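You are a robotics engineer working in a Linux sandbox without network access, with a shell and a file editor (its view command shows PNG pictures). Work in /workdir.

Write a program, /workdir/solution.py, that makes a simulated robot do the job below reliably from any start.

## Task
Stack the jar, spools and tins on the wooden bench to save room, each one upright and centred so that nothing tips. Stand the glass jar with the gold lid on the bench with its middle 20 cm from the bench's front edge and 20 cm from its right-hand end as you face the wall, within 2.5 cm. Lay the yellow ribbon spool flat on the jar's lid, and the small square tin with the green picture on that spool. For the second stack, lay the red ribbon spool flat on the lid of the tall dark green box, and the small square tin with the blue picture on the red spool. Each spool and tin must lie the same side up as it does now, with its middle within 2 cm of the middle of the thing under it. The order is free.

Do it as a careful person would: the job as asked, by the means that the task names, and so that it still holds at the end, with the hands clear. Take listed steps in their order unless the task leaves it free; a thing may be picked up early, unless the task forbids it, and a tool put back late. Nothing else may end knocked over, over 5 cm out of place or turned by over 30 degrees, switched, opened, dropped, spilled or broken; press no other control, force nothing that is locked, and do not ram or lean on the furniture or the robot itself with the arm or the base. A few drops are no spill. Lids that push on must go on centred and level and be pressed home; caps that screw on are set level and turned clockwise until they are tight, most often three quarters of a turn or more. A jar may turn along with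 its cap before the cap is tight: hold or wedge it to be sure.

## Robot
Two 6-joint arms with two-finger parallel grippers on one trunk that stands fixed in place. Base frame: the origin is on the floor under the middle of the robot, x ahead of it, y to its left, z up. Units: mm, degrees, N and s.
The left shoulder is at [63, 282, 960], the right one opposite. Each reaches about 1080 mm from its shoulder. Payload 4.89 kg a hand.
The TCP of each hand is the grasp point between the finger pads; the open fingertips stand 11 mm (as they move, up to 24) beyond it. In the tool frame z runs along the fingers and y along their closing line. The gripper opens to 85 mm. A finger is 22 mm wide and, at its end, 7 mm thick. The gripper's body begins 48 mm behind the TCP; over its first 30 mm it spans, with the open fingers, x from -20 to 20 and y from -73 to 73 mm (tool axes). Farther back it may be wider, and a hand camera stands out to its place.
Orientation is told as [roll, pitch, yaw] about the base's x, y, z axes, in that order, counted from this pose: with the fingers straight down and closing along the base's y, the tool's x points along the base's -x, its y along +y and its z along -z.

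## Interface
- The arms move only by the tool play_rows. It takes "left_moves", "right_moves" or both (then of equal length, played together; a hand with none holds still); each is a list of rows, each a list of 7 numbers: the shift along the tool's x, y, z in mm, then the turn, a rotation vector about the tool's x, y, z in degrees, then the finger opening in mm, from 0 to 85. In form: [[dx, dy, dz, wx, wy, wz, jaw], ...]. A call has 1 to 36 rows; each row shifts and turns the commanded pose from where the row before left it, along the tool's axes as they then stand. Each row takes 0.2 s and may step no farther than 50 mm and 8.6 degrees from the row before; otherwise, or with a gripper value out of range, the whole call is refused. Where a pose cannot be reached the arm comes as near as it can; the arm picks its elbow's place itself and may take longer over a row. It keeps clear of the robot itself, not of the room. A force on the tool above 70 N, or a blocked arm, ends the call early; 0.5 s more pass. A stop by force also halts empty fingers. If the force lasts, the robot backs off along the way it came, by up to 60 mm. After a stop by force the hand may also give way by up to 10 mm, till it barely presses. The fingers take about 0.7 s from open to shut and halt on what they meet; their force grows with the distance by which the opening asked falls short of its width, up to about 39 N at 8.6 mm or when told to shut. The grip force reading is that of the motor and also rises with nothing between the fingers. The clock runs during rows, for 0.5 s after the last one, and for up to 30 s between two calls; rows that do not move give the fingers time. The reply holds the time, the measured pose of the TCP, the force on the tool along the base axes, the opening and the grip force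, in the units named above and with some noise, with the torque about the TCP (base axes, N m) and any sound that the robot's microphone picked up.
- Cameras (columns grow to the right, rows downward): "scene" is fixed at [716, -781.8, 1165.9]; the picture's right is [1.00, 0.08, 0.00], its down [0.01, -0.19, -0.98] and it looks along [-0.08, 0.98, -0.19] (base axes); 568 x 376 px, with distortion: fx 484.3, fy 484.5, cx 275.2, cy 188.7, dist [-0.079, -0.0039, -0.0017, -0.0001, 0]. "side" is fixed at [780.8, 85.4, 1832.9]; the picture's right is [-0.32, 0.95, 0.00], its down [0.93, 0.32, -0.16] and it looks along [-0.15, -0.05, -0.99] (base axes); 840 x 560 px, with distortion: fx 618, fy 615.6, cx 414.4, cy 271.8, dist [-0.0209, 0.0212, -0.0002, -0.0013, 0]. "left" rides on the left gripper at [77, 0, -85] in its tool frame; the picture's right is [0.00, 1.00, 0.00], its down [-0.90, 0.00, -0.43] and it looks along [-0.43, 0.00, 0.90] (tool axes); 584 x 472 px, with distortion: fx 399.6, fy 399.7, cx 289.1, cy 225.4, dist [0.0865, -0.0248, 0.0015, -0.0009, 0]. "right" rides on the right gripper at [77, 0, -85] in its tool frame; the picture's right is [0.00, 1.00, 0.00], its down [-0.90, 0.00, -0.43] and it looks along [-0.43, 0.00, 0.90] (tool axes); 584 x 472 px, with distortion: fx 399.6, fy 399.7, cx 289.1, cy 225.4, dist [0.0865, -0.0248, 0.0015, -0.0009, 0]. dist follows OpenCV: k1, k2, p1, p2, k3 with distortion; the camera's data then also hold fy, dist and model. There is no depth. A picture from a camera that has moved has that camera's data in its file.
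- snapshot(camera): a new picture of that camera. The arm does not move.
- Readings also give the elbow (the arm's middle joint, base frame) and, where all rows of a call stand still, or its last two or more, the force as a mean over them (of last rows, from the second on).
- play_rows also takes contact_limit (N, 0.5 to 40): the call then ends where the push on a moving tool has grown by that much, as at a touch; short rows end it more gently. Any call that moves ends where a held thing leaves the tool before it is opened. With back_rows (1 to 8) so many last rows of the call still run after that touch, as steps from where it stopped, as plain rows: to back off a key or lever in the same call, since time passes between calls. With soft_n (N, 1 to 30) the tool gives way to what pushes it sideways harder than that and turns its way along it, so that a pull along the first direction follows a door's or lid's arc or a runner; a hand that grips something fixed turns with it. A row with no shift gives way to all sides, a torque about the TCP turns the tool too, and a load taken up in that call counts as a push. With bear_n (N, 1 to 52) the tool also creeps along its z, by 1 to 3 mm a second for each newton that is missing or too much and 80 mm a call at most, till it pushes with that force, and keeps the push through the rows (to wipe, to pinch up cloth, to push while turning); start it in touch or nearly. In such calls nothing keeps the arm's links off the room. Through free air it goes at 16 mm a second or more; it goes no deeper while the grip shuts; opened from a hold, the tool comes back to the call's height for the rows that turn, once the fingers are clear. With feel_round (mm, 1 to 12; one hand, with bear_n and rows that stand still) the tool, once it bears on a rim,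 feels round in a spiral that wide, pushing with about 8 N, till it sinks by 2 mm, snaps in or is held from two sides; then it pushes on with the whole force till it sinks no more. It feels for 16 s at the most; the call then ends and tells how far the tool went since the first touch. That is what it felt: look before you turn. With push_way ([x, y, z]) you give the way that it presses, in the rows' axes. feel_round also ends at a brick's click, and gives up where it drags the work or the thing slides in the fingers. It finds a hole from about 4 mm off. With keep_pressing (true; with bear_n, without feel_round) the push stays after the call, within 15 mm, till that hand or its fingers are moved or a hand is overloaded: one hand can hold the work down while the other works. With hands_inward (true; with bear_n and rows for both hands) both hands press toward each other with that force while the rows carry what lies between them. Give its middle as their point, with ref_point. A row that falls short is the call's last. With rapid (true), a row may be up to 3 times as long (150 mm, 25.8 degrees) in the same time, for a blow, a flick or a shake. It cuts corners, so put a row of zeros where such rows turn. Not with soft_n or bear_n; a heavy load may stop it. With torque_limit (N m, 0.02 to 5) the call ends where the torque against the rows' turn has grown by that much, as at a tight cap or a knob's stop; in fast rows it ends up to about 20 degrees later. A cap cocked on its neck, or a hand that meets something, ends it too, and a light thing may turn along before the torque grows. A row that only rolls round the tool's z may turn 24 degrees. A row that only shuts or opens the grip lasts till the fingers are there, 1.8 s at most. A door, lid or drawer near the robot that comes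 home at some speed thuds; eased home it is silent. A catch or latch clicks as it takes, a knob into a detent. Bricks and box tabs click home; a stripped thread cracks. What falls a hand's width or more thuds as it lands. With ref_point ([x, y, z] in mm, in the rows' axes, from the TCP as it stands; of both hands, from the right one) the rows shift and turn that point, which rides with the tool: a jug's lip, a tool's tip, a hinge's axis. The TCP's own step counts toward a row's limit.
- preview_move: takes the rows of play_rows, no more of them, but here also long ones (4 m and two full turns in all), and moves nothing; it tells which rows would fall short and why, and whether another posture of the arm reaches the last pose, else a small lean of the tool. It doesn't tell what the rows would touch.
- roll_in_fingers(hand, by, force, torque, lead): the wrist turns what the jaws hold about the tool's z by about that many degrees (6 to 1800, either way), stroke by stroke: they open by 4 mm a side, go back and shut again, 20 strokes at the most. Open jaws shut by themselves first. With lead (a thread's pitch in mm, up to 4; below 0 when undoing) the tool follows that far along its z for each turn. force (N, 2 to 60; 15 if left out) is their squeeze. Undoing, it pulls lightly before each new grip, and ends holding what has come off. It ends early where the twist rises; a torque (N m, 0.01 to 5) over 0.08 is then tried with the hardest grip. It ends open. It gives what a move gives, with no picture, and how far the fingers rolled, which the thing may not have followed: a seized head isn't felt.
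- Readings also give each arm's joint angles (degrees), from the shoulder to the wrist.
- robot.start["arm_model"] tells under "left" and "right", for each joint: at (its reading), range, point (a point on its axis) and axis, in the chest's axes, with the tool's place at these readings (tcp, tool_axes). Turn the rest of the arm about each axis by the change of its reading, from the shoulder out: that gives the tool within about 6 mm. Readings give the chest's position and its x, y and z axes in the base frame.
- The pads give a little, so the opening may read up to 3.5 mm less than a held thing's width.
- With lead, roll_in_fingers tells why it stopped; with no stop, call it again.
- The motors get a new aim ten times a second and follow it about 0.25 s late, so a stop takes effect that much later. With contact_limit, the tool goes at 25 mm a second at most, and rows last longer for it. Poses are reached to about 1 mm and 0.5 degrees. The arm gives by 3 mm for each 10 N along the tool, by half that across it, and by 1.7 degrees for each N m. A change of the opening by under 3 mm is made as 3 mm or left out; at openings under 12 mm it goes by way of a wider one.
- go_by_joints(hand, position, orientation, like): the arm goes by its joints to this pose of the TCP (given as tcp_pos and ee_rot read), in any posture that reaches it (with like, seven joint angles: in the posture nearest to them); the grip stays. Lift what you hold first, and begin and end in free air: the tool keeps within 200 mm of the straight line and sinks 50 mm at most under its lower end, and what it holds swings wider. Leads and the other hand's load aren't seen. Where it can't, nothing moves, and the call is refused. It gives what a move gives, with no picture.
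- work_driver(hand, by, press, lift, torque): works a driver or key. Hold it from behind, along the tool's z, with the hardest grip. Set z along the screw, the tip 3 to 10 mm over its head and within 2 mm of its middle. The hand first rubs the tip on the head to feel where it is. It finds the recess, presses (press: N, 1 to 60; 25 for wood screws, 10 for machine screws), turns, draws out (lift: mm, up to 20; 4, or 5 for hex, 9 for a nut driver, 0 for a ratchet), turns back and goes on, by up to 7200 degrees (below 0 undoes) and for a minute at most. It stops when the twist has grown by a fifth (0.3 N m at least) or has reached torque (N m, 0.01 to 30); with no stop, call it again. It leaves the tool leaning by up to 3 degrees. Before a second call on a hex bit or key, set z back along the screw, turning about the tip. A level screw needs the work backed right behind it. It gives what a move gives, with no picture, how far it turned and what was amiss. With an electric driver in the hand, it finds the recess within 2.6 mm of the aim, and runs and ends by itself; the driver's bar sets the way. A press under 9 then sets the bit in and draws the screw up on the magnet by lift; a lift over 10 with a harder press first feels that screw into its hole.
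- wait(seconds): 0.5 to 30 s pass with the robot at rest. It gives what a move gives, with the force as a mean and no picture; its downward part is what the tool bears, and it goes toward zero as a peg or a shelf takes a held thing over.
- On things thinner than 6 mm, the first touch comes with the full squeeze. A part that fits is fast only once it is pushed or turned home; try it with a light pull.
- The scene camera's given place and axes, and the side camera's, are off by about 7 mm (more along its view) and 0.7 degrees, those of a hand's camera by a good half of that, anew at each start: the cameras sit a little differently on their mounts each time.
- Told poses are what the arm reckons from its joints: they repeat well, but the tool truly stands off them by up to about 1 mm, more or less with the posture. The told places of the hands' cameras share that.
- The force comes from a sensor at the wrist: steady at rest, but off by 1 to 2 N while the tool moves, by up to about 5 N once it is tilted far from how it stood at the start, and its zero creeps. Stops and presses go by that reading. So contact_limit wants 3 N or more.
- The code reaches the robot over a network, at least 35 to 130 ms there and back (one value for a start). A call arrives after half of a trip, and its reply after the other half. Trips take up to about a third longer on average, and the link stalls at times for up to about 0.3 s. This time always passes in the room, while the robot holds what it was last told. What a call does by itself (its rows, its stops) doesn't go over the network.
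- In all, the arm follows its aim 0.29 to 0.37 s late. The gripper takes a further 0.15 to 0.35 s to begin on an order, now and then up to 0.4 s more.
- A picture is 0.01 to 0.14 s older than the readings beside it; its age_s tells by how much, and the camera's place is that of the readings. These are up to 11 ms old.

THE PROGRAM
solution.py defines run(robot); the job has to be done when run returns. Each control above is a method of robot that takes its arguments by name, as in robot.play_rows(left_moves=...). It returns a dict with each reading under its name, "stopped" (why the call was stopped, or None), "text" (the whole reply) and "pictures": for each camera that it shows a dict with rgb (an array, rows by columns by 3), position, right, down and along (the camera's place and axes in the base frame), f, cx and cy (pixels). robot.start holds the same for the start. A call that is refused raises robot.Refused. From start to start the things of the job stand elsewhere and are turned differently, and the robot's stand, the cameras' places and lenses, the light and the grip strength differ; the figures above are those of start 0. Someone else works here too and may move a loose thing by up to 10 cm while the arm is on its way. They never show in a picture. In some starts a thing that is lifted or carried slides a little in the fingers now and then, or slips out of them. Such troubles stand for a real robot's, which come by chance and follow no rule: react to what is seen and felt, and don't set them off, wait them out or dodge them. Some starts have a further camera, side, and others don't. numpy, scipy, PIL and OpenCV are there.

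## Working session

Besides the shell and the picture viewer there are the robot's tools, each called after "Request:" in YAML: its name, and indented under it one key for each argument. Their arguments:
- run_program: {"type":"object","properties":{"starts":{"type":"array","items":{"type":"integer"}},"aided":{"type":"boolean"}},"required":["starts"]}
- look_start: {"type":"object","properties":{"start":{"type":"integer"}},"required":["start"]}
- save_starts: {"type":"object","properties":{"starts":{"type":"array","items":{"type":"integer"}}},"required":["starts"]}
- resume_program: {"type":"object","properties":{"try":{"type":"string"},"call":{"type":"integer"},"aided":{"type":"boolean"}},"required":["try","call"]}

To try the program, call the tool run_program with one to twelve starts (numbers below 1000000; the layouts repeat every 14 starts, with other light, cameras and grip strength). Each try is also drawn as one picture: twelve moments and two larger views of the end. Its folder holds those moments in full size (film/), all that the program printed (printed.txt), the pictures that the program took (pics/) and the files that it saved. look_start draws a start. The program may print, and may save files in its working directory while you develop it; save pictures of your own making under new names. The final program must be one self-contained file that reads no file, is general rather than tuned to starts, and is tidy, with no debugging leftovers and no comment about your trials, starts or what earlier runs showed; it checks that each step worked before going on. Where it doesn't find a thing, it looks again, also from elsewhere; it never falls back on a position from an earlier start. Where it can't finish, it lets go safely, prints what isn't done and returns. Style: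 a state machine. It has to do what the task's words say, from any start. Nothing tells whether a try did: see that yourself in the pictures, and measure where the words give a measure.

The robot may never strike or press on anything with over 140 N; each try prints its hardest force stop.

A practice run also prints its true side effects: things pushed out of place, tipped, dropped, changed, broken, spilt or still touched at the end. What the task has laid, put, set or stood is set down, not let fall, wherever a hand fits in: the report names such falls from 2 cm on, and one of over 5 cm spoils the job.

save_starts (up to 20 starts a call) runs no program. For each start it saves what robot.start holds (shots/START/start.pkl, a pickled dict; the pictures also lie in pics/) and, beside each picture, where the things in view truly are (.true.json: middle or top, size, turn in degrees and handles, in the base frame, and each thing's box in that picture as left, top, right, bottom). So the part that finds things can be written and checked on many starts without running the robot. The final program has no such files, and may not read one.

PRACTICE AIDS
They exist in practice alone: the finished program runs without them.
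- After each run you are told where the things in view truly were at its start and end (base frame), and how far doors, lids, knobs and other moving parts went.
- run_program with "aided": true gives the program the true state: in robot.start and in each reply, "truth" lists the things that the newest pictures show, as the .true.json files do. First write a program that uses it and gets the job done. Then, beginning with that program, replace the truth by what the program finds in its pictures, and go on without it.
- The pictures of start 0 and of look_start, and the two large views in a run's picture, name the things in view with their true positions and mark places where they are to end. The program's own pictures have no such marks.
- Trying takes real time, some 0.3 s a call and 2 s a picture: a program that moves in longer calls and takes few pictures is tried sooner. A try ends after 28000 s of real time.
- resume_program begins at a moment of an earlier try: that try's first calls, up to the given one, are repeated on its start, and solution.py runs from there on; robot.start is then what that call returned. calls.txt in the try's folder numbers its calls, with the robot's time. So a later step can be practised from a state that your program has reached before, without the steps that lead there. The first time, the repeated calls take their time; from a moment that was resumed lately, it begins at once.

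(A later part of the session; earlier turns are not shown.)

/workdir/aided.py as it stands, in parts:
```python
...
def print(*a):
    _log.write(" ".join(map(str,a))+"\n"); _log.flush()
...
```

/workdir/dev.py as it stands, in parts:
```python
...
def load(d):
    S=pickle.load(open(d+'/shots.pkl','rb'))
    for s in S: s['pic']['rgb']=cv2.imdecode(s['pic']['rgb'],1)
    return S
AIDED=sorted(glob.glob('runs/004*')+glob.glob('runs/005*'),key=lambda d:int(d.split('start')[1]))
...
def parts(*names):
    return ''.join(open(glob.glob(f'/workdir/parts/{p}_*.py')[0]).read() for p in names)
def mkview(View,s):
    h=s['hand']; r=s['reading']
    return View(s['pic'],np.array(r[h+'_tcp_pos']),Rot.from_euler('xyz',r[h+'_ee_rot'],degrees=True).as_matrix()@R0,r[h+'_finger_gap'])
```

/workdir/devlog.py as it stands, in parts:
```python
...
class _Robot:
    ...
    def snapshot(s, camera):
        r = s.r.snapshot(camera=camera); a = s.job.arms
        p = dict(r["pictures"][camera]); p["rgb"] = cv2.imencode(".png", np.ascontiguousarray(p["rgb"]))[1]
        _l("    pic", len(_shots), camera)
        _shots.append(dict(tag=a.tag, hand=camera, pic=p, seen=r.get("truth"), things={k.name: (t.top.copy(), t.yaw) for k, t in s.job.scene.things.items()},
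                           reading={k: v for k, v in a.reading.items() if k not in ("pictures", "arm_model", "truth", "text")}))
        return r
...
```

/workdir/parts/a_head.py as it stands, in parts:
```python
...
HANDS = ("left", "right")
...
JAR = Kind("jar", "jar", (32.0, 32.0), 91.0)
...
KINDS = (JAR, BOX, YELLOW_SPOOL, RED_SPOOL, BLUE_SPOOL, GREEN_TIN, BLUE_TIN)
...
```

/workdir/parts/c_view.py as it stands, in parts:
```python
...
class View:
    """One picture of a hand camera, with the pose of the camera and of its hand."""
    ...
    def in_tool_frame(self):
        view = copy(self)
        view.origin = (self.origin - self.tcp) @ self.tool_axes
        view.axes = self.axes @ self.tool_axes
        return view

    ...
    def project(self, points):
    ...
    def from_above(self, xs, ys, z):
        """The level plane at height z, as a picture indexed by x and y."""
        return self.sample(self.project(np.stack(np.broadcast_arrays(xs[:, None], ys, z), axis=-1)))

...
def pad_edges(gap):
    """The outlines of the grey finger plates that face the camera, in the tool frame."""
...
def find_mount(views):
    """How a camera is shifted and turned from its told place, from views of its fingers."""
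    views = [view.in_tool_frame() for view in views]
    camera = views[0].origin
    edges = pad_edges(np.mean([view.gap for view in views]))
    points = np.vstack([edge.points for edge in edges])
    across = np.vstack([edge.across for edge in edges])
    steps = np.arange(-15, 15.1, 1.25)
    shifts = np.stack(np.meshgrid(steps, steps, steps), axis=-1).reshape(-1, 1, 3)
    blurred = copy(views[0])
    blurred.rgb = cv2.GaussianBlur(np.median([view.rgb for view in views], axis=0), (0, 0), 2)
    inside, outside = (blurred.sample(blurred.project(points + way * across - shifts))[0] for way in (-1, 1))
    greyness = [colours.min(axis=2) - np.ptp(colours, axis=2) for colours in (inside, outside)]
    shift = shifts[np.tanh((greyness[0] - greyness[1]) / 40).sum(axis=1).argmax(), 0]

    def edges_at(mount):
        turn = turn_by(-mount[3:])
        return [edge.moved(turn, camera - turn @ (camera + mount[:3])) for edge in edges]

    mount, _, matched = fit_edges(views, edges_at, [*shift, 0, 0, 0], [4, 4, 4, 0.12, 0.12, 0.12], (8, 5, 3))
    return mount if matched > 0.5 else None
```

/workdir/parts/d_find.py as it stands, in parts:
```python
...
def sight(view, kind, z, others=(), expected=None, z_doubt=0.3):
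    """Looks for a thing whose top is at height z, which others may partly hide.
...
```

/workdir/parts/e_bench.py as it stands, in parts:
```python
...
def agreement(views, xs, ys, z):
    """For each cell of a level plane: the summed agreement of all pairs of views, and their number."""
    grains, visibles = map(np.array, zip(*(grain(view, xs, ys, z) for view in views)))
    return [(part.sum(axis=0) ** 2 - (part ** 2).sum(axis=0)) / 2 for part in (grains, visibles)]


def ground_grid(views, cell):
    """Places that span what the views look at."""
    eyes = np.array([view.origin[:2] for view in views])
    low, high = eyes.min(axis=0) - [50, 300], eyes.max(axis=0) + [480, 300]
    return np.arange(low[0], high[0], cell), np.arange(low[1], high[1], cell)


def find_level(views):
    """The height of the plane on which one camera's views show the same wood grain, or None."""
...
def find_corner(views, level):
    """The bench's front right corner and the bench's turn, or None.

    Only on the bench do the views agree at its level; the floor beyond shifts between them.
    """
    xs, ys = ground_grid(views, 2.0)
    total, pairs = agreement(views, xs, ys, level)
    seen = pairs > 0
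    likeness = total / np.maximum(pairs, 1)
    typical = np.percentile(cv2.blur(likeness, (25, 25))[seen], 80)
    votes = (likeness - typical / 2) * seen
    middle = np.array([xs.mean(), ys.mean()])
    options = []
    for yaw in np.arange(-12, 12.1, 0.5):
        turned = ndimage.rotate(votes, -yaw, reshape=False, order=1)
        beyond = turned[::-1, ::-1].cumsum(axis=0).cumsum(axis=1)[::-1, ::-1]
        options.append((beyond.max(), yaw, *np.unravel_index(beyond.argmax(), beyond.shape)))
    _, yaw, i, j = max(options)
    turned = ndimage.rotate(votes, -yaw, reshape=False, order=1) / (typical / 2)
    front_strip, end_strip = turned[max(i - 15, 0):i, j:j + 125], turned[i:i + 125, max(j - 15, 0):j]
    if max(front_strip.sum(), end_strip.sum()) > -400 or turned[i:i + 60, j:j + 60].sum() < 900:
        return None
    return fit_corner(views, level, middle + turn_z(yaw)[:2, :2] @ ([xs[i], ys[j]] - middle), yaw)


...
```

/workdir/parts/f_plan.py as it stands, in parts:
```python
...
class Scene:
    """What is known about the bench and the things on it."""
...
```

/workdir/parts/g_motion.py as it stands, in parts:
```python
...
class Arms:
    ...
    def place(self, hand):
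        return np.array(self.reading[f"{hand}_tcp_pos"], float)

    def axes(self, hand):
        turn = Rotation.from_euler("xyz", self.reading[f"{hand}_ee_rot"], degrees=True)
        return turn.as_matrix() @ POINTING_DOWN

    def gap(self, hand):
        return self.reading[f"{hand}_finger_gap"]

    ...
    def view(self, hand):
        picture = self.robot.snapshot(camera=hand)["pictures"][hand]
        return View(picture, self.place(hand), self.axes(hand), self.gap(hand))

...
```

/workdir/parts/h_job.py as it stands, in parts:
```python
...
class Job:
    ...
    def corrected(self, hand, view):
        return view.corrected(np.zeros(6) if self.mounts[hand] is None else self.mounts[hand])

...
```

View /workdir/view/a.png

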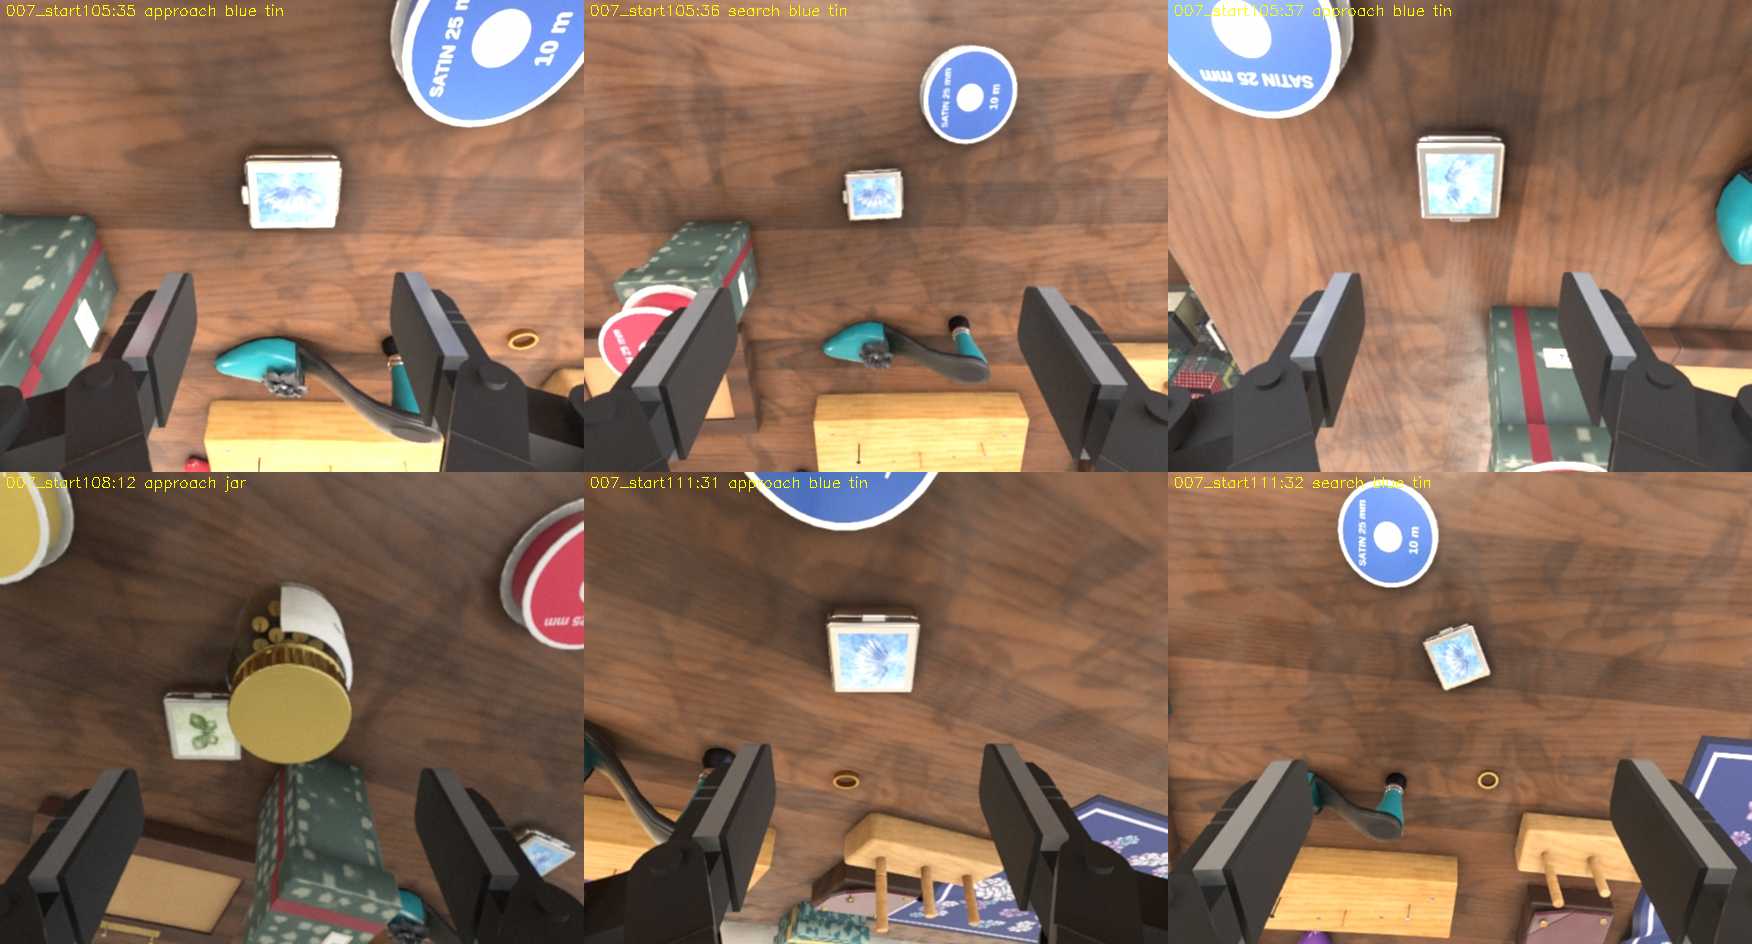

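```bash
cd /workdir && ls runs/007_start102; cat > t_mount.py <<'EOF'
from dev import *
import sys
exec(parts(*'abc').replace("return mount if matched > 0.5 else None","return mount, matched, shift"))
ims=[]
for d in sorted(glob.glob('runs/007*')):
    S=[s for s in load(d) if s['tag'].startswith('survey')]
    for h in HANDS:
        raw=[mkview(View,s) for s in S if s['hand']==h]
        m,matched,shift=find_mount(raw)
        print(d,h,len(raw),m.round(1),round(matched,2),shift)
        if matched<0.56:
            row=[]
            for v in raw[:3]:
                t=v.corrected(m).in_tool_frame(); t.tcp=np.zeros(3)
                im=cv2.resize(v.rgb[...,::-1].astype(np.uint8),None,fx=3,fy=3,interpolation=cv2.INTER_CUBIC)
                for e in pad_edges(v.gap):
                    for u in t.project(e.points): cv2.circle(im,tuple(((u+.5)*3).astype(int).tolist()),1,(0,0,255),-1)
                row+= [im[810:1290,120:520],im[810:1290,1230:1630]]
            ims.append(cv2.resize(np.hstack(row),None,fx=.8,fy=.8))
cv2.imwrite('view/a.png',np.vstack(ims[:4]))
EOF
python3 t_mount.py
```

```text
calls.txt
film
film.png
log.txt
pics
printed.txt
shots.pkl
solution.py
runs/007_start100 left 6 [ 0.6  1.3  3.1  0.3  0.1 -0.3] 0.68 [1.25 1.25 2.5 ]
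runs/007_start100 right 6 [ 2.  -1.3  2.7 -0.1  0.1  0.2] 0.62 [ 2.5  -1.25  2.5 ]
runs/007_start101 left 6 [ 1.3  1.   3.9 -0.  -0.1 -0.1] 0.79 [1.25 1.25 3.75]
runs/007_start101 right 6 [-1.4 -1.7  4.7  0.2  0.  -0.1] 0.53 [ 0.   -1.25  3.75]
runs/007_start102 left 6 [ 3.   1.5 -9.1 -0.3 -0.1  0.2] 0.98 [ 2.5   1.25 -8.75]
runs/007_start102 right 6 [-2.   0.5 -3.8  0.1 -0.  -0.1] 0.44 [-2.5  0.  -2.5]
runs/007_start103 left 6 [-1.8  0.2 -3.  -0.2 -0.3  0.2] 0.88 [-2.5   0.   -3.75]
runs/007_start103 right 6 [ 0.2 -2.7  2.1 -0.3  0.   0.3] 0.67 [ 0.  -2.5  2.5]
runs/007_start104 left 6 [-3.4 -0.4  1.3 -0.3  0.2  0.1] 0.85 [-3.75  0.    1.25]
runs/007_start104 right 6 [-0.9  2.4  2.3  0.2 -0.  -0.4] 0.59 [-1.25  2.5   2.5 ]
runs/007_start105 left 6 [-1.5 -1.3 -2.3  0.   0.  -0. ] 0.72 [-1.25 -1.25 -2.5 ]
runs/007_start105 right 6 [-1.6  1.6 -0.5  0.2 -0.2 -0.2] 0.68 [-1.25  1.25 -1.25]
runs/007_start106 left 6 [-0.7  2.   0.7 -0.   0.1 -0. ] 0.73 [0.  2.5 0. ]
runs/007_start106 right 6 [-0.9 -0.5  1.3  0.1  0.  -0.1] 0.8 [-1.25  0.    2.5 ]
runs/007_start107 left 6 [ 3.5 -4.4 -2.7  0.2  0.  -0.1] 0.7 [ 3.75 -5.   -2.5 ]
runs/007_start107 right 6 [-1.3  1.9  2.6 -0.1 -0.   0. ] 0.57 [-2.5   2.5   3.75]
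runs/007_start108 left 6 [-0.2 -2.  -0.4 -0.3 -0.2  0.3] 0.62 [ 0.   -1.25 -1.25]
runs/007_start108 right 6 [-1.2  3.1  3.2 -0.1 -0.1  0.1] 0.47 [-1.25  2.5   2.5 ]
runs/007_start109 left 6 [ 0.1  0.4 -0.4  0.   0.  -0. ] 0.84 [0. 0. 0.]
runs/007_start109 right 6 [ 3.9  2.7 -9.2 -0.2  0.   0.1] 0.72 [ 3.75  3.75 -8.75]
runs/007_start110 left 6 [ 0.   0.3 -2.9 -0.2  0.1  0.3] 0.72 [ 0.   0.  -2.5]
runs/007_start110 right 6 [ 3.5  1.3 -1.8 -0.1  0.2  0. ] 0.78 [ 3.75  1.25 -1.25]
runs/007_start111 left 6 [-5.8 -1.2  4.8 -0.2 -0.1 -0. ] 0.73 [-6.25 -1.25  5.  ]
runs/007_start111 right 6 [-0.1 -0.4 -0.1  0.  -0.1  0. ] 0.5 [ 0.   -1.25  0.  ]
```

View /workdir/view/a.png

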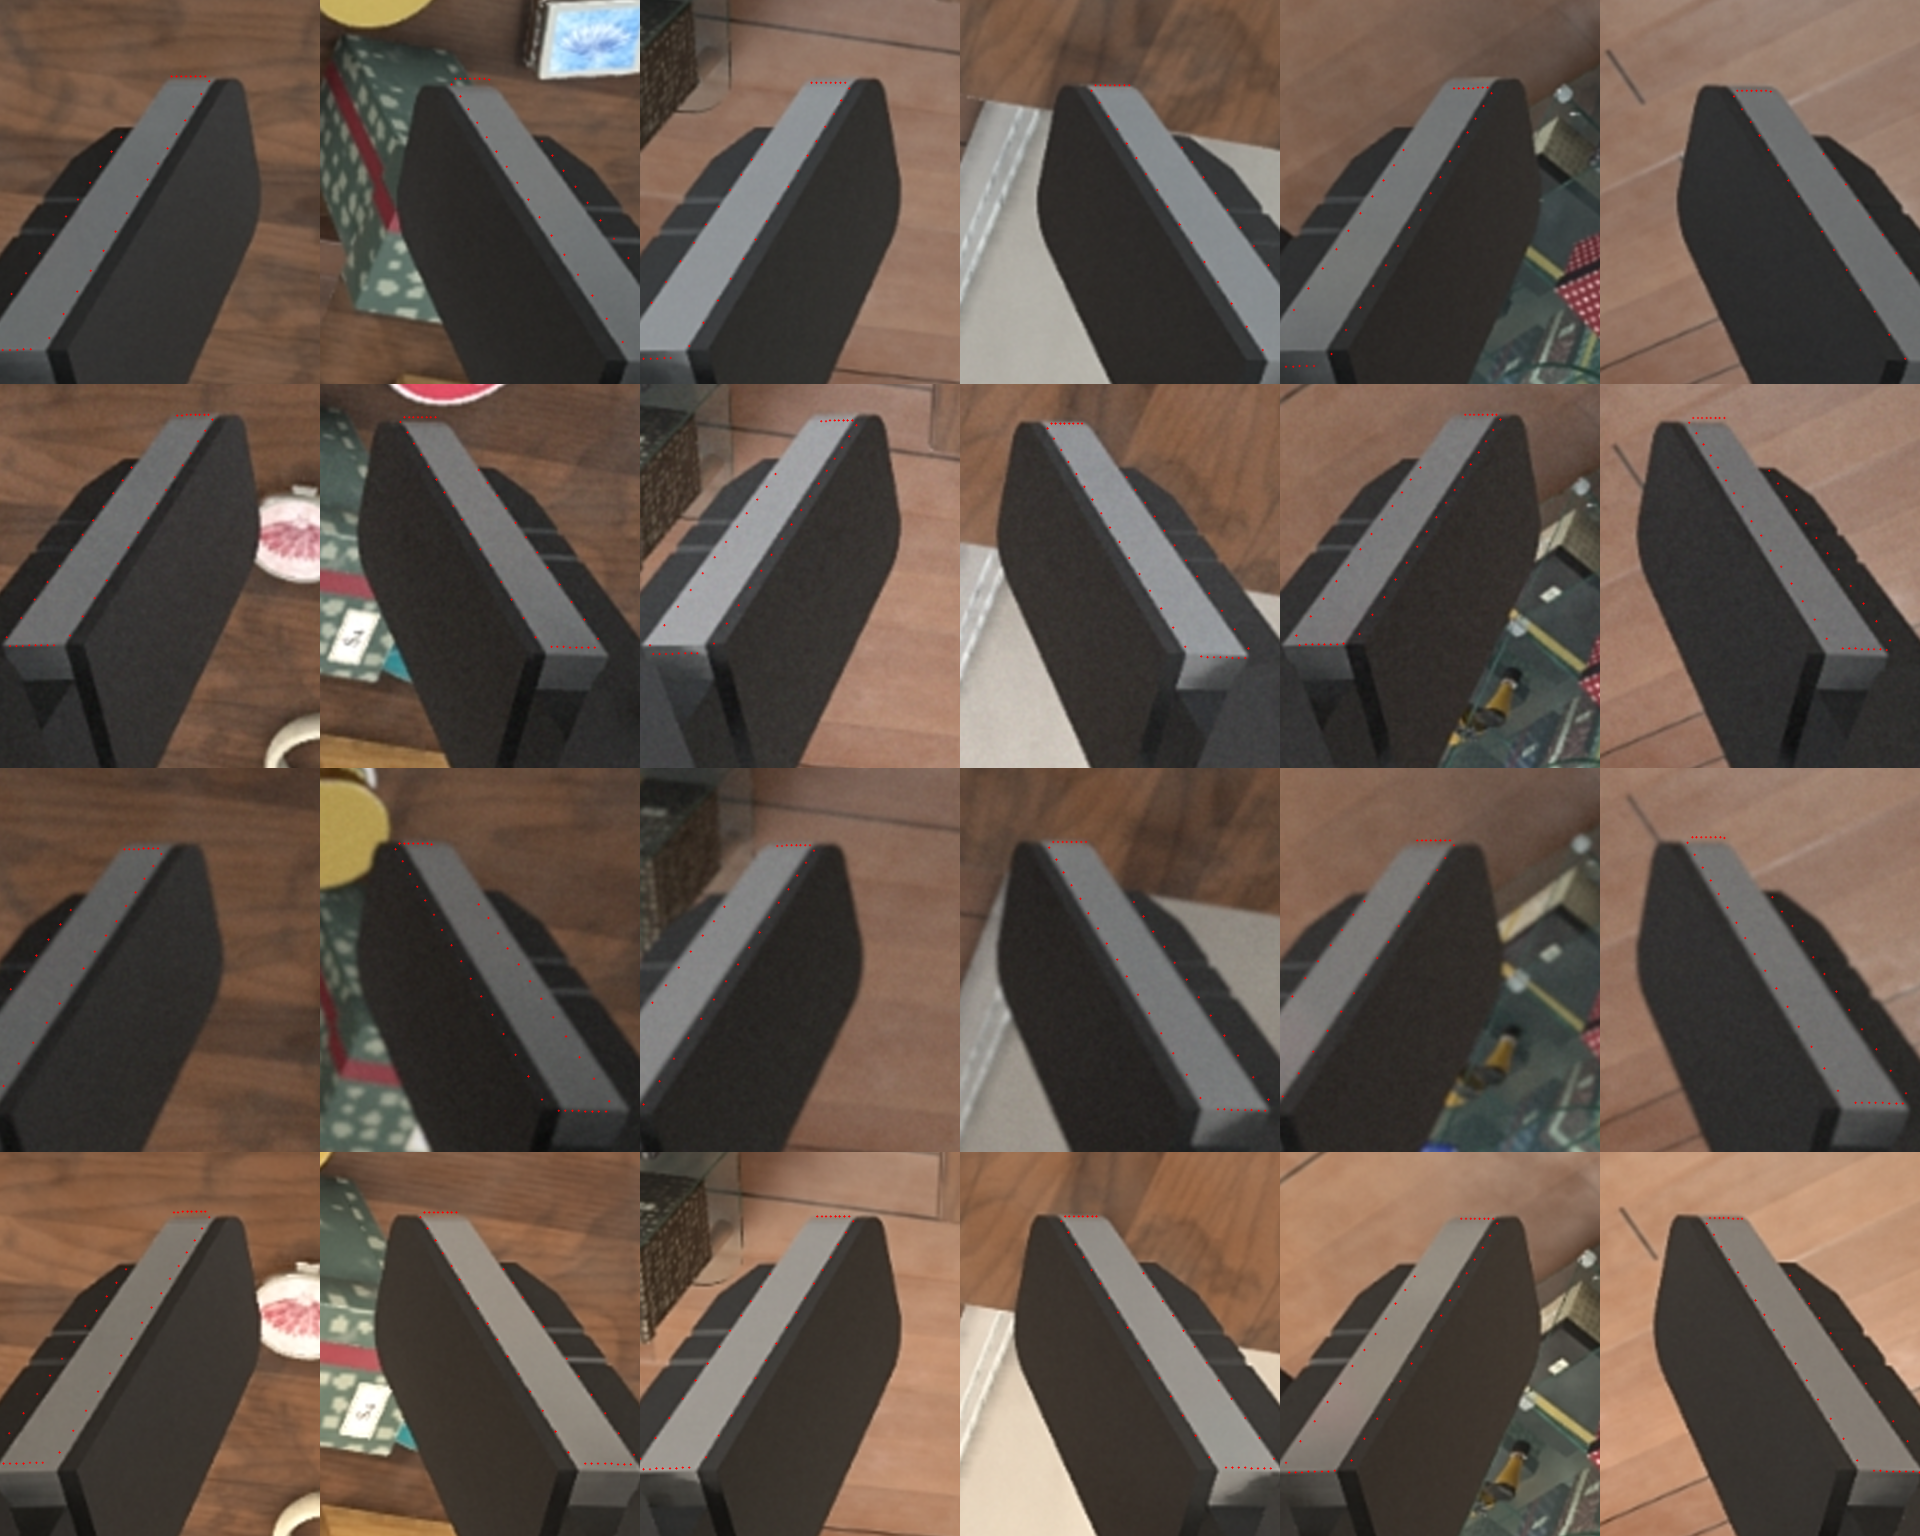

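```bash
cd /workdir && grep -n "snapshot" -A6 aided.py | head -30; python3 - <<'EOF'
from dev import *
exec(parts(*'abc'))
for d in ('runs/007_start102',AIDED[3]):
    S=load(d)
    for s in S[:14]:
        if s['hand']=='right':
            t=mkview(View,s).in_tool_frame(); print(d,t.origin.round(2),Rot.from_matrix(t.axes).as_euler('xyz',degrees=True).round(2),s['pic'].get('age_s'))
print(S[0]['pic'].keys(), S[0]['reading'].keys())
EOF
```

```text
31:        r=robot.snapshot(camera=h); absorb(r,tag)
32-        shots.append(dict(tag=tag,hand=h,pic=r['pictures'][h],reading={k:v for k,v in A.reading.items() if k not in('pictures','arm_model','truth','text')},truth={k.name:dict(t) for k,t in T.items()},seen=r['truth']))
33-    def note(tag,h,k):
34-        absorb(A.reading,tag); t=T[k]
35-        rel=(np.array(t['centre'])-A.place(h))@A.axes(h)
36-        print(f'  {tag:9s} t{A.reading["time_s"]} gap {A.gap(h)} F {A.reading[h+"_force"]} rel {rel.round(1)} c {t["centre"]} tilt {t["tilt"]} yaw {t["yaw"]}',(A.reading['stopped'] or '')[:150],[l for l in A.reading['text'].split('\n') if 'hear' in l or 'sound' in l or 'micro' in l])
37-    absorb(robot.start,'start')
runs/007_start102 [ 76.97   0.16 -84.53] [  0.15  25.53 -89.9 ] 0.026
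runs/007_start102 [ 77.12  -0.23 -84.03] [ 4.000e-02  2.539e+01 -8.990e+01] 0.052
runs/007_start102 [ 76.75  -0.39 -84.5 ] [-4.000e-02  2.544e+01 -8.993e+01] 0.05
runs/007_start102 [ 77.17   0.09 -84.3 ] [ 8.000e-02  2.537e+01 -8.993e+01] 0.053
runs/007_start102 [ 77.19   0.24 -84.7 ] [  0.18  25.48 -89.91] 0.029
runs/007_start102 [ 76.42   0.19 -84.33] [ 7.000e-02  2.553e+01 -8.985e+01] 0.023
runs/007_start102 [ 76.98   0.53 -84.54] [ 8.000e-02  2.554e+01 -8.993e+01] 0.048
runs/007_start102 [ 76.8    0.5  -84.27] [  0.13  25.53 -89.95] 0.04
runs/005_start3 [ 7.744e+01  7.000e-02 -8.460e+01] [  0.    25.53 -89.97] 0.033
runs/005_start3 [ 77.01   0.11 -84.3 ] [ 3.000e-02  2.544e+01 -8.998e+01] 0.014
runs/005_start3 [ 76.8    0.97 -84.53] [-3.000e-02  2.550e+01 -9.014e+01] 0.013
runs/005_start3 [ 77.22   0.18 -84.27] [ 1.000e-02  2.550e+01 -8.995e+01] 0.025
runs/005_start3 [ 76.92   0.34 -84.34] [ 6.000e-02  2.556e+01 -8.988e+01] 0.017
runs/005_start3 [ 77.23   0.62 -84.57] [ 1.000e-02  2.553e+01 -8.996e+01] 0.023
runs/005_start3 [ 77.08   0.   -84.37] [ 3.000e-02  2.553e+01 -8.997e+01] 0.037
runs/005_start3 [ 77.15   0.16 -84.54] [  0.09  25.5  -89.92] 0.013
runs/005_start3 [ 77.4    0.26 -84.7 ] [ 7.000e-02  2.555e+01 -8.993e+01] 0.015
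runs/005_start3 [ 7.69e+01 -4.00e-02 -8.45e+01] [ 8.000e-02  2.551e+01 -8.993e+01] 0.02
runs/005_start3 [ 77.4    0.16 -84.7 ] [ 6.000e-02  2.550e+01 -8.993e+01] 0.041
dict_keys(['position', 'right', 'down', 'along', 'f', 'cx', 'cy', 'fy', 'dist', 'model', 'age_s', 'rgb']) dict_keys(['stopped', 'time_s', 'left_tcp_pos', 'left_ee_rot', 'left_force', 'left_moment', 'left_finger_gap', 'left_finger_force', 'left_joint angles', 'left_elbow', 'right_tcp_pos', 'right_ee_rot', 'right_force', 'right_moment', 'right_finger_gap', 'right_finger_force', 'right_joint angles', 'right_elbow', "left joints allow a turn about the tool's z of", "right joints allow a turn about the tool's z of", 'chest position', 'chest axes'])
```

```bash
cd /workdir && python3 - <<'EOF'
from dev import *
exec(parts(*'abc'))
O=[];A=[]
for s in range(20):
    st=pickle.load(open(f'shots/{s}/start.pkl','rb'))
    for h in HANDS:
        t=mkview(View,dict(hand=h,reading=st,pic=st['pictures'][h])).in_tool_frame(); O.append(t.origin); A.append(t.axes)
print(np.mean(O,0),np.std(O,0),np.mean(A,0),np.std(A,0))
EOF
python3 - <<'EOF'
p='/workdir/parts/g_motion.py'; s=open(p).read()
s=s.replace('''        picture = self.robot.snapshot(camera=hand)["pictures"][hand]
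        return View(picture, self.place(hand), self.axes(hand), self.gap(hand))''','''        self.reading = self.robot.snapshot(camera=hand)
        return View(self.reading["pictures"][hand], self.place(hand), self.axes(hand), self.gap(hand))''')
open(p,'w').write(s)
p='/workdir/devlog.py'; s=open(p).read()
s=s.replace("for k, v in a.reading.items() if k not in","for k, v in r.items() if k not in")
open(p,'w').write(s)
EOF
```

```text
[ 7.68163504e+01 -2.17403493e-02 -8.46583771e+01] [0.2987532  0.29834924 0.35918372] [[-2.68765227e-04  1.00000063e+00 -2.62462721e-04]
 [-9.02734377e-01 -3.49969275e-04 -4.30225854e-01]
 [-4.30225655e-01  1.18963882e-04  9.02736829e-01]] [[1.09987434e-03 1.70783970e-06 8.29750422e-04]
 [4.78662748e-04 1.10503089e-03 9.68911706e-04]
 [9.69061597e-04 8.38714195e-04 4.75665298e-04]]
```

```bash
cd /workdir && python3 - <<'EOF'
from dev import *
exec(parts(*'abc'))
S=load('runs/007_start102')
print(np.array([s['reading']['left_tcp_pos']+s['reading']['left_ee_rot'] for s in S[12:24]]))
print([s['pic']['position'] for s in S[12:15]])
for s in range(6):
    st=pickle.load(open(f'shots/{s}/start.pkl','rb'))
    for h in HANDS:
        t=mkview(View,dict(hand=h,reading=st,pic=st['pictures'][h])).in_tool_frame(); print(s,h,t.origin.round(2),st[h+'_tcp_pos'],st[h+'_ee_rot'],st['pictures'][h]['position'])
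for d in sorted(glob.glob('runs/007*'))[:5]:
    S=load(d)
    for h in HANDS:
        O=np.array([mkview(View,s).in_tool_frame().origin for s in S if s['hand']==h]); print(d,h,O.mean(0).round(2),O.std(0).round(2))
EOF
```

```text
[[ 4.8010e+02  4.8080e+02  1.1497e+03 -1.0000e-01 -1.0000e-01  0.0000e+00]
 [ 4.8010e+02  4.8080e+02  1.1497e+03 -2.0000e-01 -1.0000e-01  0.0000e+00]
 [ 4.8010e+02  4.8080e+02  1.1497e+03 -1.0000e-01 -1.0000e-01  0.0000e+00]
 [ 4.8010e+02  4.8080e+02  1.1497e+03 -1.0000e-01 -1.0000e-01  0.0000e+00]
 [ 4.7990e+02  4.8100e+02  1.1497e+03 -1.0000e-01 -1.0000e-01  0.0000e+00]
 [ 4.8010e+02  4.8080e+02  1.1497e+03 -1.0000e-01 -1.0000e-01  0.0000e+00]
 [ 4.8010e+02  4.8080e+02  1.1497e+03 -1.0000e-01 -1.0000e-01  0.0000e+00]
 [ 4.8010e+02  4.8080e+02  1.1497e+03 -1.0000e-01 -1.0000e-01  0.0000e+00]
 [ 4.8010e+02  4.8080e+02  1.1497e+03 -1.0000e-01 -1.0000e-01  0.0000e+00]
 [ 4.8000e+02  4.8090e+02  1.1497e+03 -1.0000e-01 -1.0000e-01  0.0000e+00]
 [ 4.8010e+02  4.8080e+02  1.1497e+03 -1.0000e-01 -1.0000e-01  0.0000e+00]
 [ 4.8010e+02  4.8080e+02  1.1497e+03 -1.0000e-01 -1.0000e-01  0.0000e+00]]
[array([ 700.8,  -25. , 1093.5]), array([ 700.3,  -24.1, 1044.5]), array([700.6, -25.1, 986.5])]
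0 left [ 76.1   0.3 -85.2] [475.7, 296.1, 1200.3] [0.0, 0.0, 0.0] [ 399.6  296.4 1285.5]
0 right [ 77.3   -0.23 -84.4 ] [516.7, -218.0, 1189.1] [0.0, 0.0, -0.1] [ 439.4 -218.1 1273.5]
1 left [ 76.5  -0.2 -85. ] [542.0, 255.6, 1143.5] [0.0, 0.0, 0.0] [ 465.5  255.4 1228.5]
1 right [ 77.1    0.77 -84.1 ] [529.3, -185.3, 1109.2] [0.0, 0.0, -0.1] [ 452.2 -184.4 1193.3]
2 left [ 7.665e+01 -3.000e-02 -8.493e+01] [500.8, 252.6, 1210.0] [0.0, -0.1, -0.1] [ 424.   252.7 1294.8]
2 right [ 76.75  -0.3  -84.53] [526.7, -192.6, 1177.9] [0.0, -0.1, 0.0] [ 449.8 -192.9 1262.3]
3 left [ 76.6  -0.3 -85. ] [606.4, 291.8, 1147.2] [0.0, 0.0, 0.0] [ 529.8  291.5 1232.2]
3 right [ 77.1   0.2 -84.3] [545.1, -130.1, 1140.4] [0.0, 0.0, 0.0] [ 468.  -129.9 1224.7]
4 left [ 76.5   0.1 -85. ] [541.1, 146.1, 1169.8] [0.0, 0.0, 0.0] [ 464.6  146.2 1254.8]
4 right [ 77.25  -0.2  -84.57] [550.6, -335.8, 1174.9] [0.0, 0.1, 0.0] [ 473.5 -336.  1259.6]
5 left [ 76.7   -0.25 -85.2 ] [521.0, 208.1, 1213.6] [0.1, 0.0, 0.0] [ 444.3  207.7 1298.8]
5 right [ 76.85   0.24 -84.17] [526.3, -193.3, 1141.1] [-0.2, 0.1, 0.1] [ 449.6 -192.9 1225.4]
runs/007_start100 left [ 76.59  -0.09 -84.91] [0.21 0.26 0.17]
runs/007_start100 right [ 77.1    0.25 -84.35] [0.21 0.23 0.2 ]
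runs/007_start101 left [ 76.91  -0.19 -85.01] [0.2  0.19 0.16]
runs/007_start101 right [ 76.7    0.14 -84.42] [0.31 0.19 0.15]
runs/007_start102 left [ 76.57  -0.21 -84.66] [0.14 0.17 0.21]
runs/007_start102 right [ 76.98   0.23 -84.42] [0.22 0.25 0.15]
runs/007_start103 left [ 76.96   0.19 -84.95] [0.18 0.15 0.16]
runs/007_start103 right [ 76.64  -0.1  -84.35] [0.24 0.32 0.25]
runs/007_start104 left [ 76.63   0.23 -84.92] [0.18 0.14 0.15]
runs/007_start104 right [ 76.95  -0.23 -84.46] [0.32 0.14 0.13]
```

```bash
cd /workdir && python3 - <<'EOF'
p='/workdir/parts/c_view.py'; s=open(p).read()
s=s.replace('''    camera = views[0].origin
''','''    camera, axes = np.mean([view.origin for view in views], axis=0), np.mean([view.axes for view in views], axis=0)
    for view in views:
        view.origin, view.axes = camera, axes
''')
open(p,'w').write(s)
EOF
cat > t_survey.py <<'EOF'
from dev import *
import sys,time
exec(parts(*'abcdef').replace("return mount if matched > 0.5 else None","print(round(matched,2),end=' '); return mount"))
for d in sorted(glob.glob(sys.argv[1])):
    S=[s for s in load(d) if s['tag'].startswith('survey')][:6]
    raw={h:[mkview(View,s) for s in S if s['hand']==h] for h in HANDS}
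    print(d,end=' '); t=time.time()
    m={h:find_mount(raw[h]) for h in HANDS}
    V={h:[v.corrected(m[h]) for v in raw[h]] for h in HANDS}
    zs=[find_level(V[h]) for h in HANDS]; t1=time.time()
    c=find_corner(V['right'][1:],zs[1]); t2=time.time()
    print(np.round(zs,1),c and (c[0].round(1),c[1]),end=' ')
    for k in KINDS:
        f=[sight(v,k,np.mean(zs)+k.height) for v in V['left']+V['right']]
        print(k.name[:6],sum(x is not None for x in f),end=', ')
    print(round(t1-t,1),round(t2-t1,1),round(time.time()-t2,1))
EOF
python3 t_survey.py 'runs/007*'
```

```text
runs/007_start100 1.0 1.0 [849.3 847.9] None jar 3, dark g 2, yellow 3, red sp 1, blue s 3, green  3, blue t 4, 3.7 0.2 10.4
runs/007_start101 1.0 1.0 [850.1 849.3] None jar 2, dark g 2, yellow 2, red sp 3, blue s 3, green  2, blue t 4, 4.0 0.2 12.3
runs/007_start102 1.0 0.99 [850.1 846.9] None jar 2, dark g 2, yellow 3, red sp 4, blue s 3, green  1, blue t 3, 3.8 0.2 11.3
runs/007_start103 1.0 1.0 [848.3 848. ] None jar 2, dark g 1, yellow 2, red sp 4, blue s 3, green  3, blue t 3, 3.8 0.2 9.3
runs/007_start104 1.0 1.0 [855.3 850.9] None jar 1, dark g 2, yellow 3, red sp 4, blue s 3, green  1, blue t 3, 3.8 0.2 8.8
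runs/007_start105 0.99 0.99 [851.2 843.2] None jar 2, dark g 1, yellow 1, red sp 4, blue s 3, green  1, blue t 1, 3.8 0.2 10.7
runs/007_start106 1.0 1.0 [850.8 848.2] None jar 2, dark g 2, yellow 2, red sp 3, blue s 3, green  3, blue t 4, 3.8 0.2 15.7
runs/007_start107 0.99 1.0 [851.8 852.3] None jar 2, dark g 3, yellow 2, red sp 3, blue s 3, green  2, blue t 3, 3.9 0.2 12.5
runs/007_start108 1.0 1.0 [850.2 848.3] None jar 2, dark g 2, yellow 2, red sp 4, blue s 3, green  2, blue t 4, 3.9 0.2 11.9
runs/007_start109 1.0 1.0 [851.6 848.9] None jar 2, dark g 2, yellow 2, red sp 4, blue s 3, green  3, blue t 1, 3.9 0.2 12.9
runs/007_start110 1.0 1.0 [851.1 855. ] None jar 3, dark g 2, yellow 2, red sp 4, blue s 3, green  3, blue t 3, 4.0 0.2 10.5
runs/007_start111 1.0 0.98 [849.6 845.9] None jar 2, dark g 2, yellow 2, red sp 3, blue s 3, green  2, blue t 2, 4.0 0.2 14.7
```

```bash
cd /workdir && cat > t_corner.py <<'EOF'
from dev import *
import sys
exec(parts(*'abcdef').replace("    if max(front_strip.sum()","    print(xs[[0,-1]],ys[[0,-1]],xs[i],ys[j],yaw,front_strip.sum(),end_strip.sum(),turned[i:i + 60, j:j + 60].sum())\n    if max(front_strip.sum()"))
ims=[]
for d,goal in (('runs/007_start100',(820,-230)),('runs/007_start105',(820,-280))):
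    S=load(d); S=[s for s in S if s['tag'].startswith('survey')]
    raw={h:[mkview(View,s) for s in S if s['hand']==h][:3] for h in HANDS}
    m={h:find_mount(raw[h]) for h in HANDS}
    V={h:[v.corrected(m[h]) for v in raw[h]] for h in HANDS}
    zs=[find_level(V[h]) for h in HANDS]
    c=np.array(goal)-200
    print(d,len(S),zs,find_corner(V['right'][1:],zs[1]),c)
    xs,ys=np.arange(c[0]-180,c[0]+400,1.2),np.arange(c[1]-180,c[1]+400,1.2)
    row=[]
    for v in V['right'][1:3]:
        im,vis=v.from_above(xs,ys,850.); im=(im*vis[...,None]).astype(np.uint8)[...,::-1].copy(); row.append(im)
    t,p=agreement(V['right'][1:],xs[::2],ys[::2],zs[1]); a=np.clip(128+100*cv2.blur(t/np.maximum(p,1),(3,3)),0,255).astype(np.uint8)
    row.append(cv2.cvtColor(cv2.resize(a,None,fx=2,fy=2,interpolation=0),cv2.COLOR_GRAY2BGR))
    ims.append(np.hstack(row))
cv2.imwrite('view/a.png',np.vstack(ims))
EOF
python3 t_corner.py
```

```text
[ 675.15906854 1301.15906854] [-573.91545591  116.08454409] 675.1590685435964 -433.9154559148235 0.0 0.0 -2057.3877 3830.166
runs/007_start100 12 [849.310610052047, 847.8867836064787] None [ 620 -430]
[ 677.79100489 1303.79100489] [-579.99412823  114.00587177] 677.7910048936128 -485.99412823344665 0.0 0.0 -1836.8425 3560.9316
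runs/007_start105 12 [851.1961840422534, 843.2428411581802] None [ 620 -480]
```

View /workdir/view/a.png

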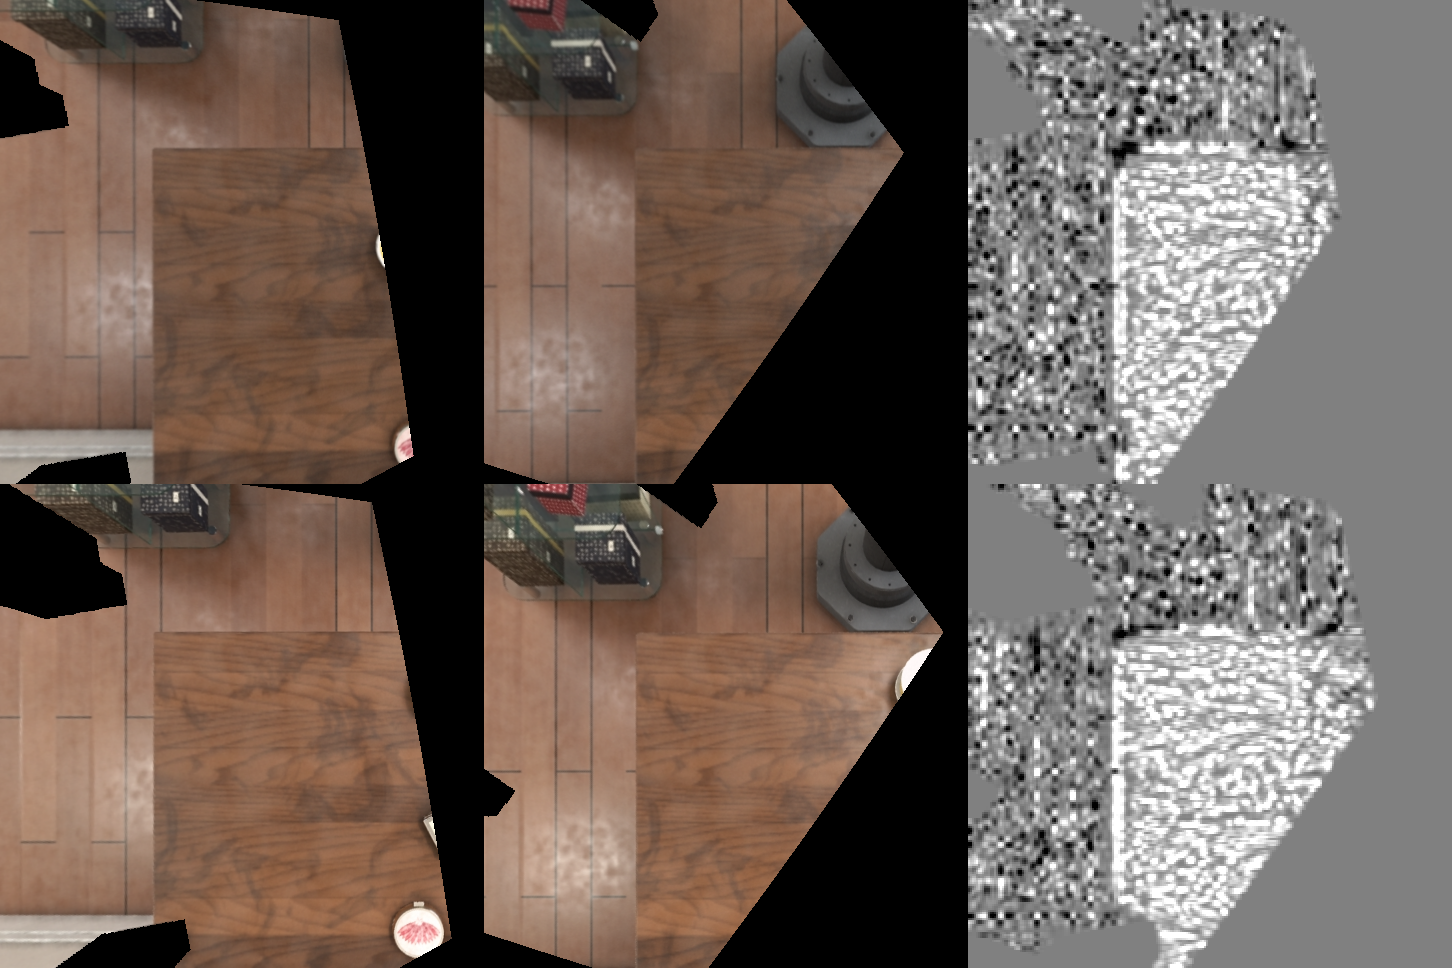

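```bash
cd /workdir && python3 - <<'EOF'
p='/workdir/parts/e_bench.py'; s=open(p).read()
s=s.replace('''    eyes = np.array([view.origin[:2] for view in views])
    low, high = eyes.min(axis=0) - [50, 300], eyes.max(axis=0) + [480, 300]
''','''    aims = np.array([view.origin + 450 * view.axes[2] for view in views])
    low, high = aims.min(axis=0) - 330, aims.max(axis=0) + 330
''')
open(p,'w').write(s)
EOF
cat > t_level.py <<'EOF'
from dev import *
import sys,time
exec(parts(*'abcdef'))
E=[]
for d in sorted(glob.glob(sys.argv[1])):
    S=[s for s in load(d) if s['tag'].startswith('survey')][:6]
    raw={h:[mkview(View,s) for s in S if s['hand']==h] for h in HANDS}
    m={h:find_mount(raw[h]) for h in HANDS}
    V={h:[v.corrected(m[h]) for v in raw[h]] for h in HANDS}
    zs=[find_level(V[h]) for h in HANDS]+[find_level(V['left']+V['right'])]
    c=find_corner(V['right'][1:],zs[1])
    T=[]
    for k in KINDS:
        F=[(v,sight(v,k,zs[2]+k.height)) for v in V['left']+V['right']]; F=[(v,f) for v,f in F if f]
        if len(F)>1:
            sl=np.array([(f.thing.top-v.origin)[:2]/(f.thing.top-v.origin)[2] for v,f in F]); P=np.array([f.thing.xy for v,f in F]); Z=np.array([f.thing.top[2] for v,f in F])
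            P=P+sl*(zs[2]+k.height-Z)[:,None]
            sl-=sl.mean(0); P-=P.mean(0); T.append((-(sl*P).sum(),(sl*sl).sum()))
    T=np.array(T); zs.append(zs[2]+T[:,0].sum()/T[:,1].sum())
    print(d,np.round(zs,1),c and (Scene(850,*c).goal(JAR).round(1),c[1])); E.append(zs)
print(np.mean(E,0),np.std(E,0))
EOF
python3 t_level.py 'runs/007*'
```

```text
runs/007_start100 [850.3 847.9 849.9 850.1] (array([ 815., -229.,  850.]), np.float64(0.5))
runs/007_start101 [850.1 849.3 850.3 848.8] (array([ 816.2, -276.5,  850. ]), np.float64(0.25))
runs/007_start102 [850.1 845.9 849.9 849.5] (array([ 815.7, -326. ,  850. ]), np.float64(0.0))
runs/007_start103 [848.3 848.  849.  849.2] (array([ 815.1, -279.3,  850. ]), np.float64(0.0))
runs/007_start104 [855.3 850.9 851.9 849.3] (array([ 865.5, -227. ,  850. ]), np.float64(0.25))
runs/007_start105 [852.2 843.2 847.2 850.5] (array([ 814.6, -281.1,  850. ]), np.float64(0.25))
runs/007_start106 [850.8 848.2 849.2 848.8] (array([ 816.1, -278.3,  850. ]), np.float64(0.0))
runs/007_start107 [851.8 852.3 851.3 850.1] (array([ 815.8, -327.3,  850. ]), np.float64(0.0))
runs/007_start108 [850.2 848.3 849.3 849.5] (array([ 864.8, -276.8,  850. ]), np.float64(0.0))
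runs/007_start109 [851.6 848.9 849.6 850. ] (array([ 816.4, -329.3,  850. ]), np.float64(0.25))
runs/007_start110 [851.1 855.  853.  848.8] (array([ 816.4, -226.2,  850. ]), np.float64(0.25))
runs/007_start111 [849.6 845.9 849.6 850.8] (array([ 815.9, -327.6,  850. ]), np.float64(0.0))
[850.96605475 848.65523779 850.03186521 849.61590637] [1.66353114 2.95580218 1.42055402 0.65265511]
```

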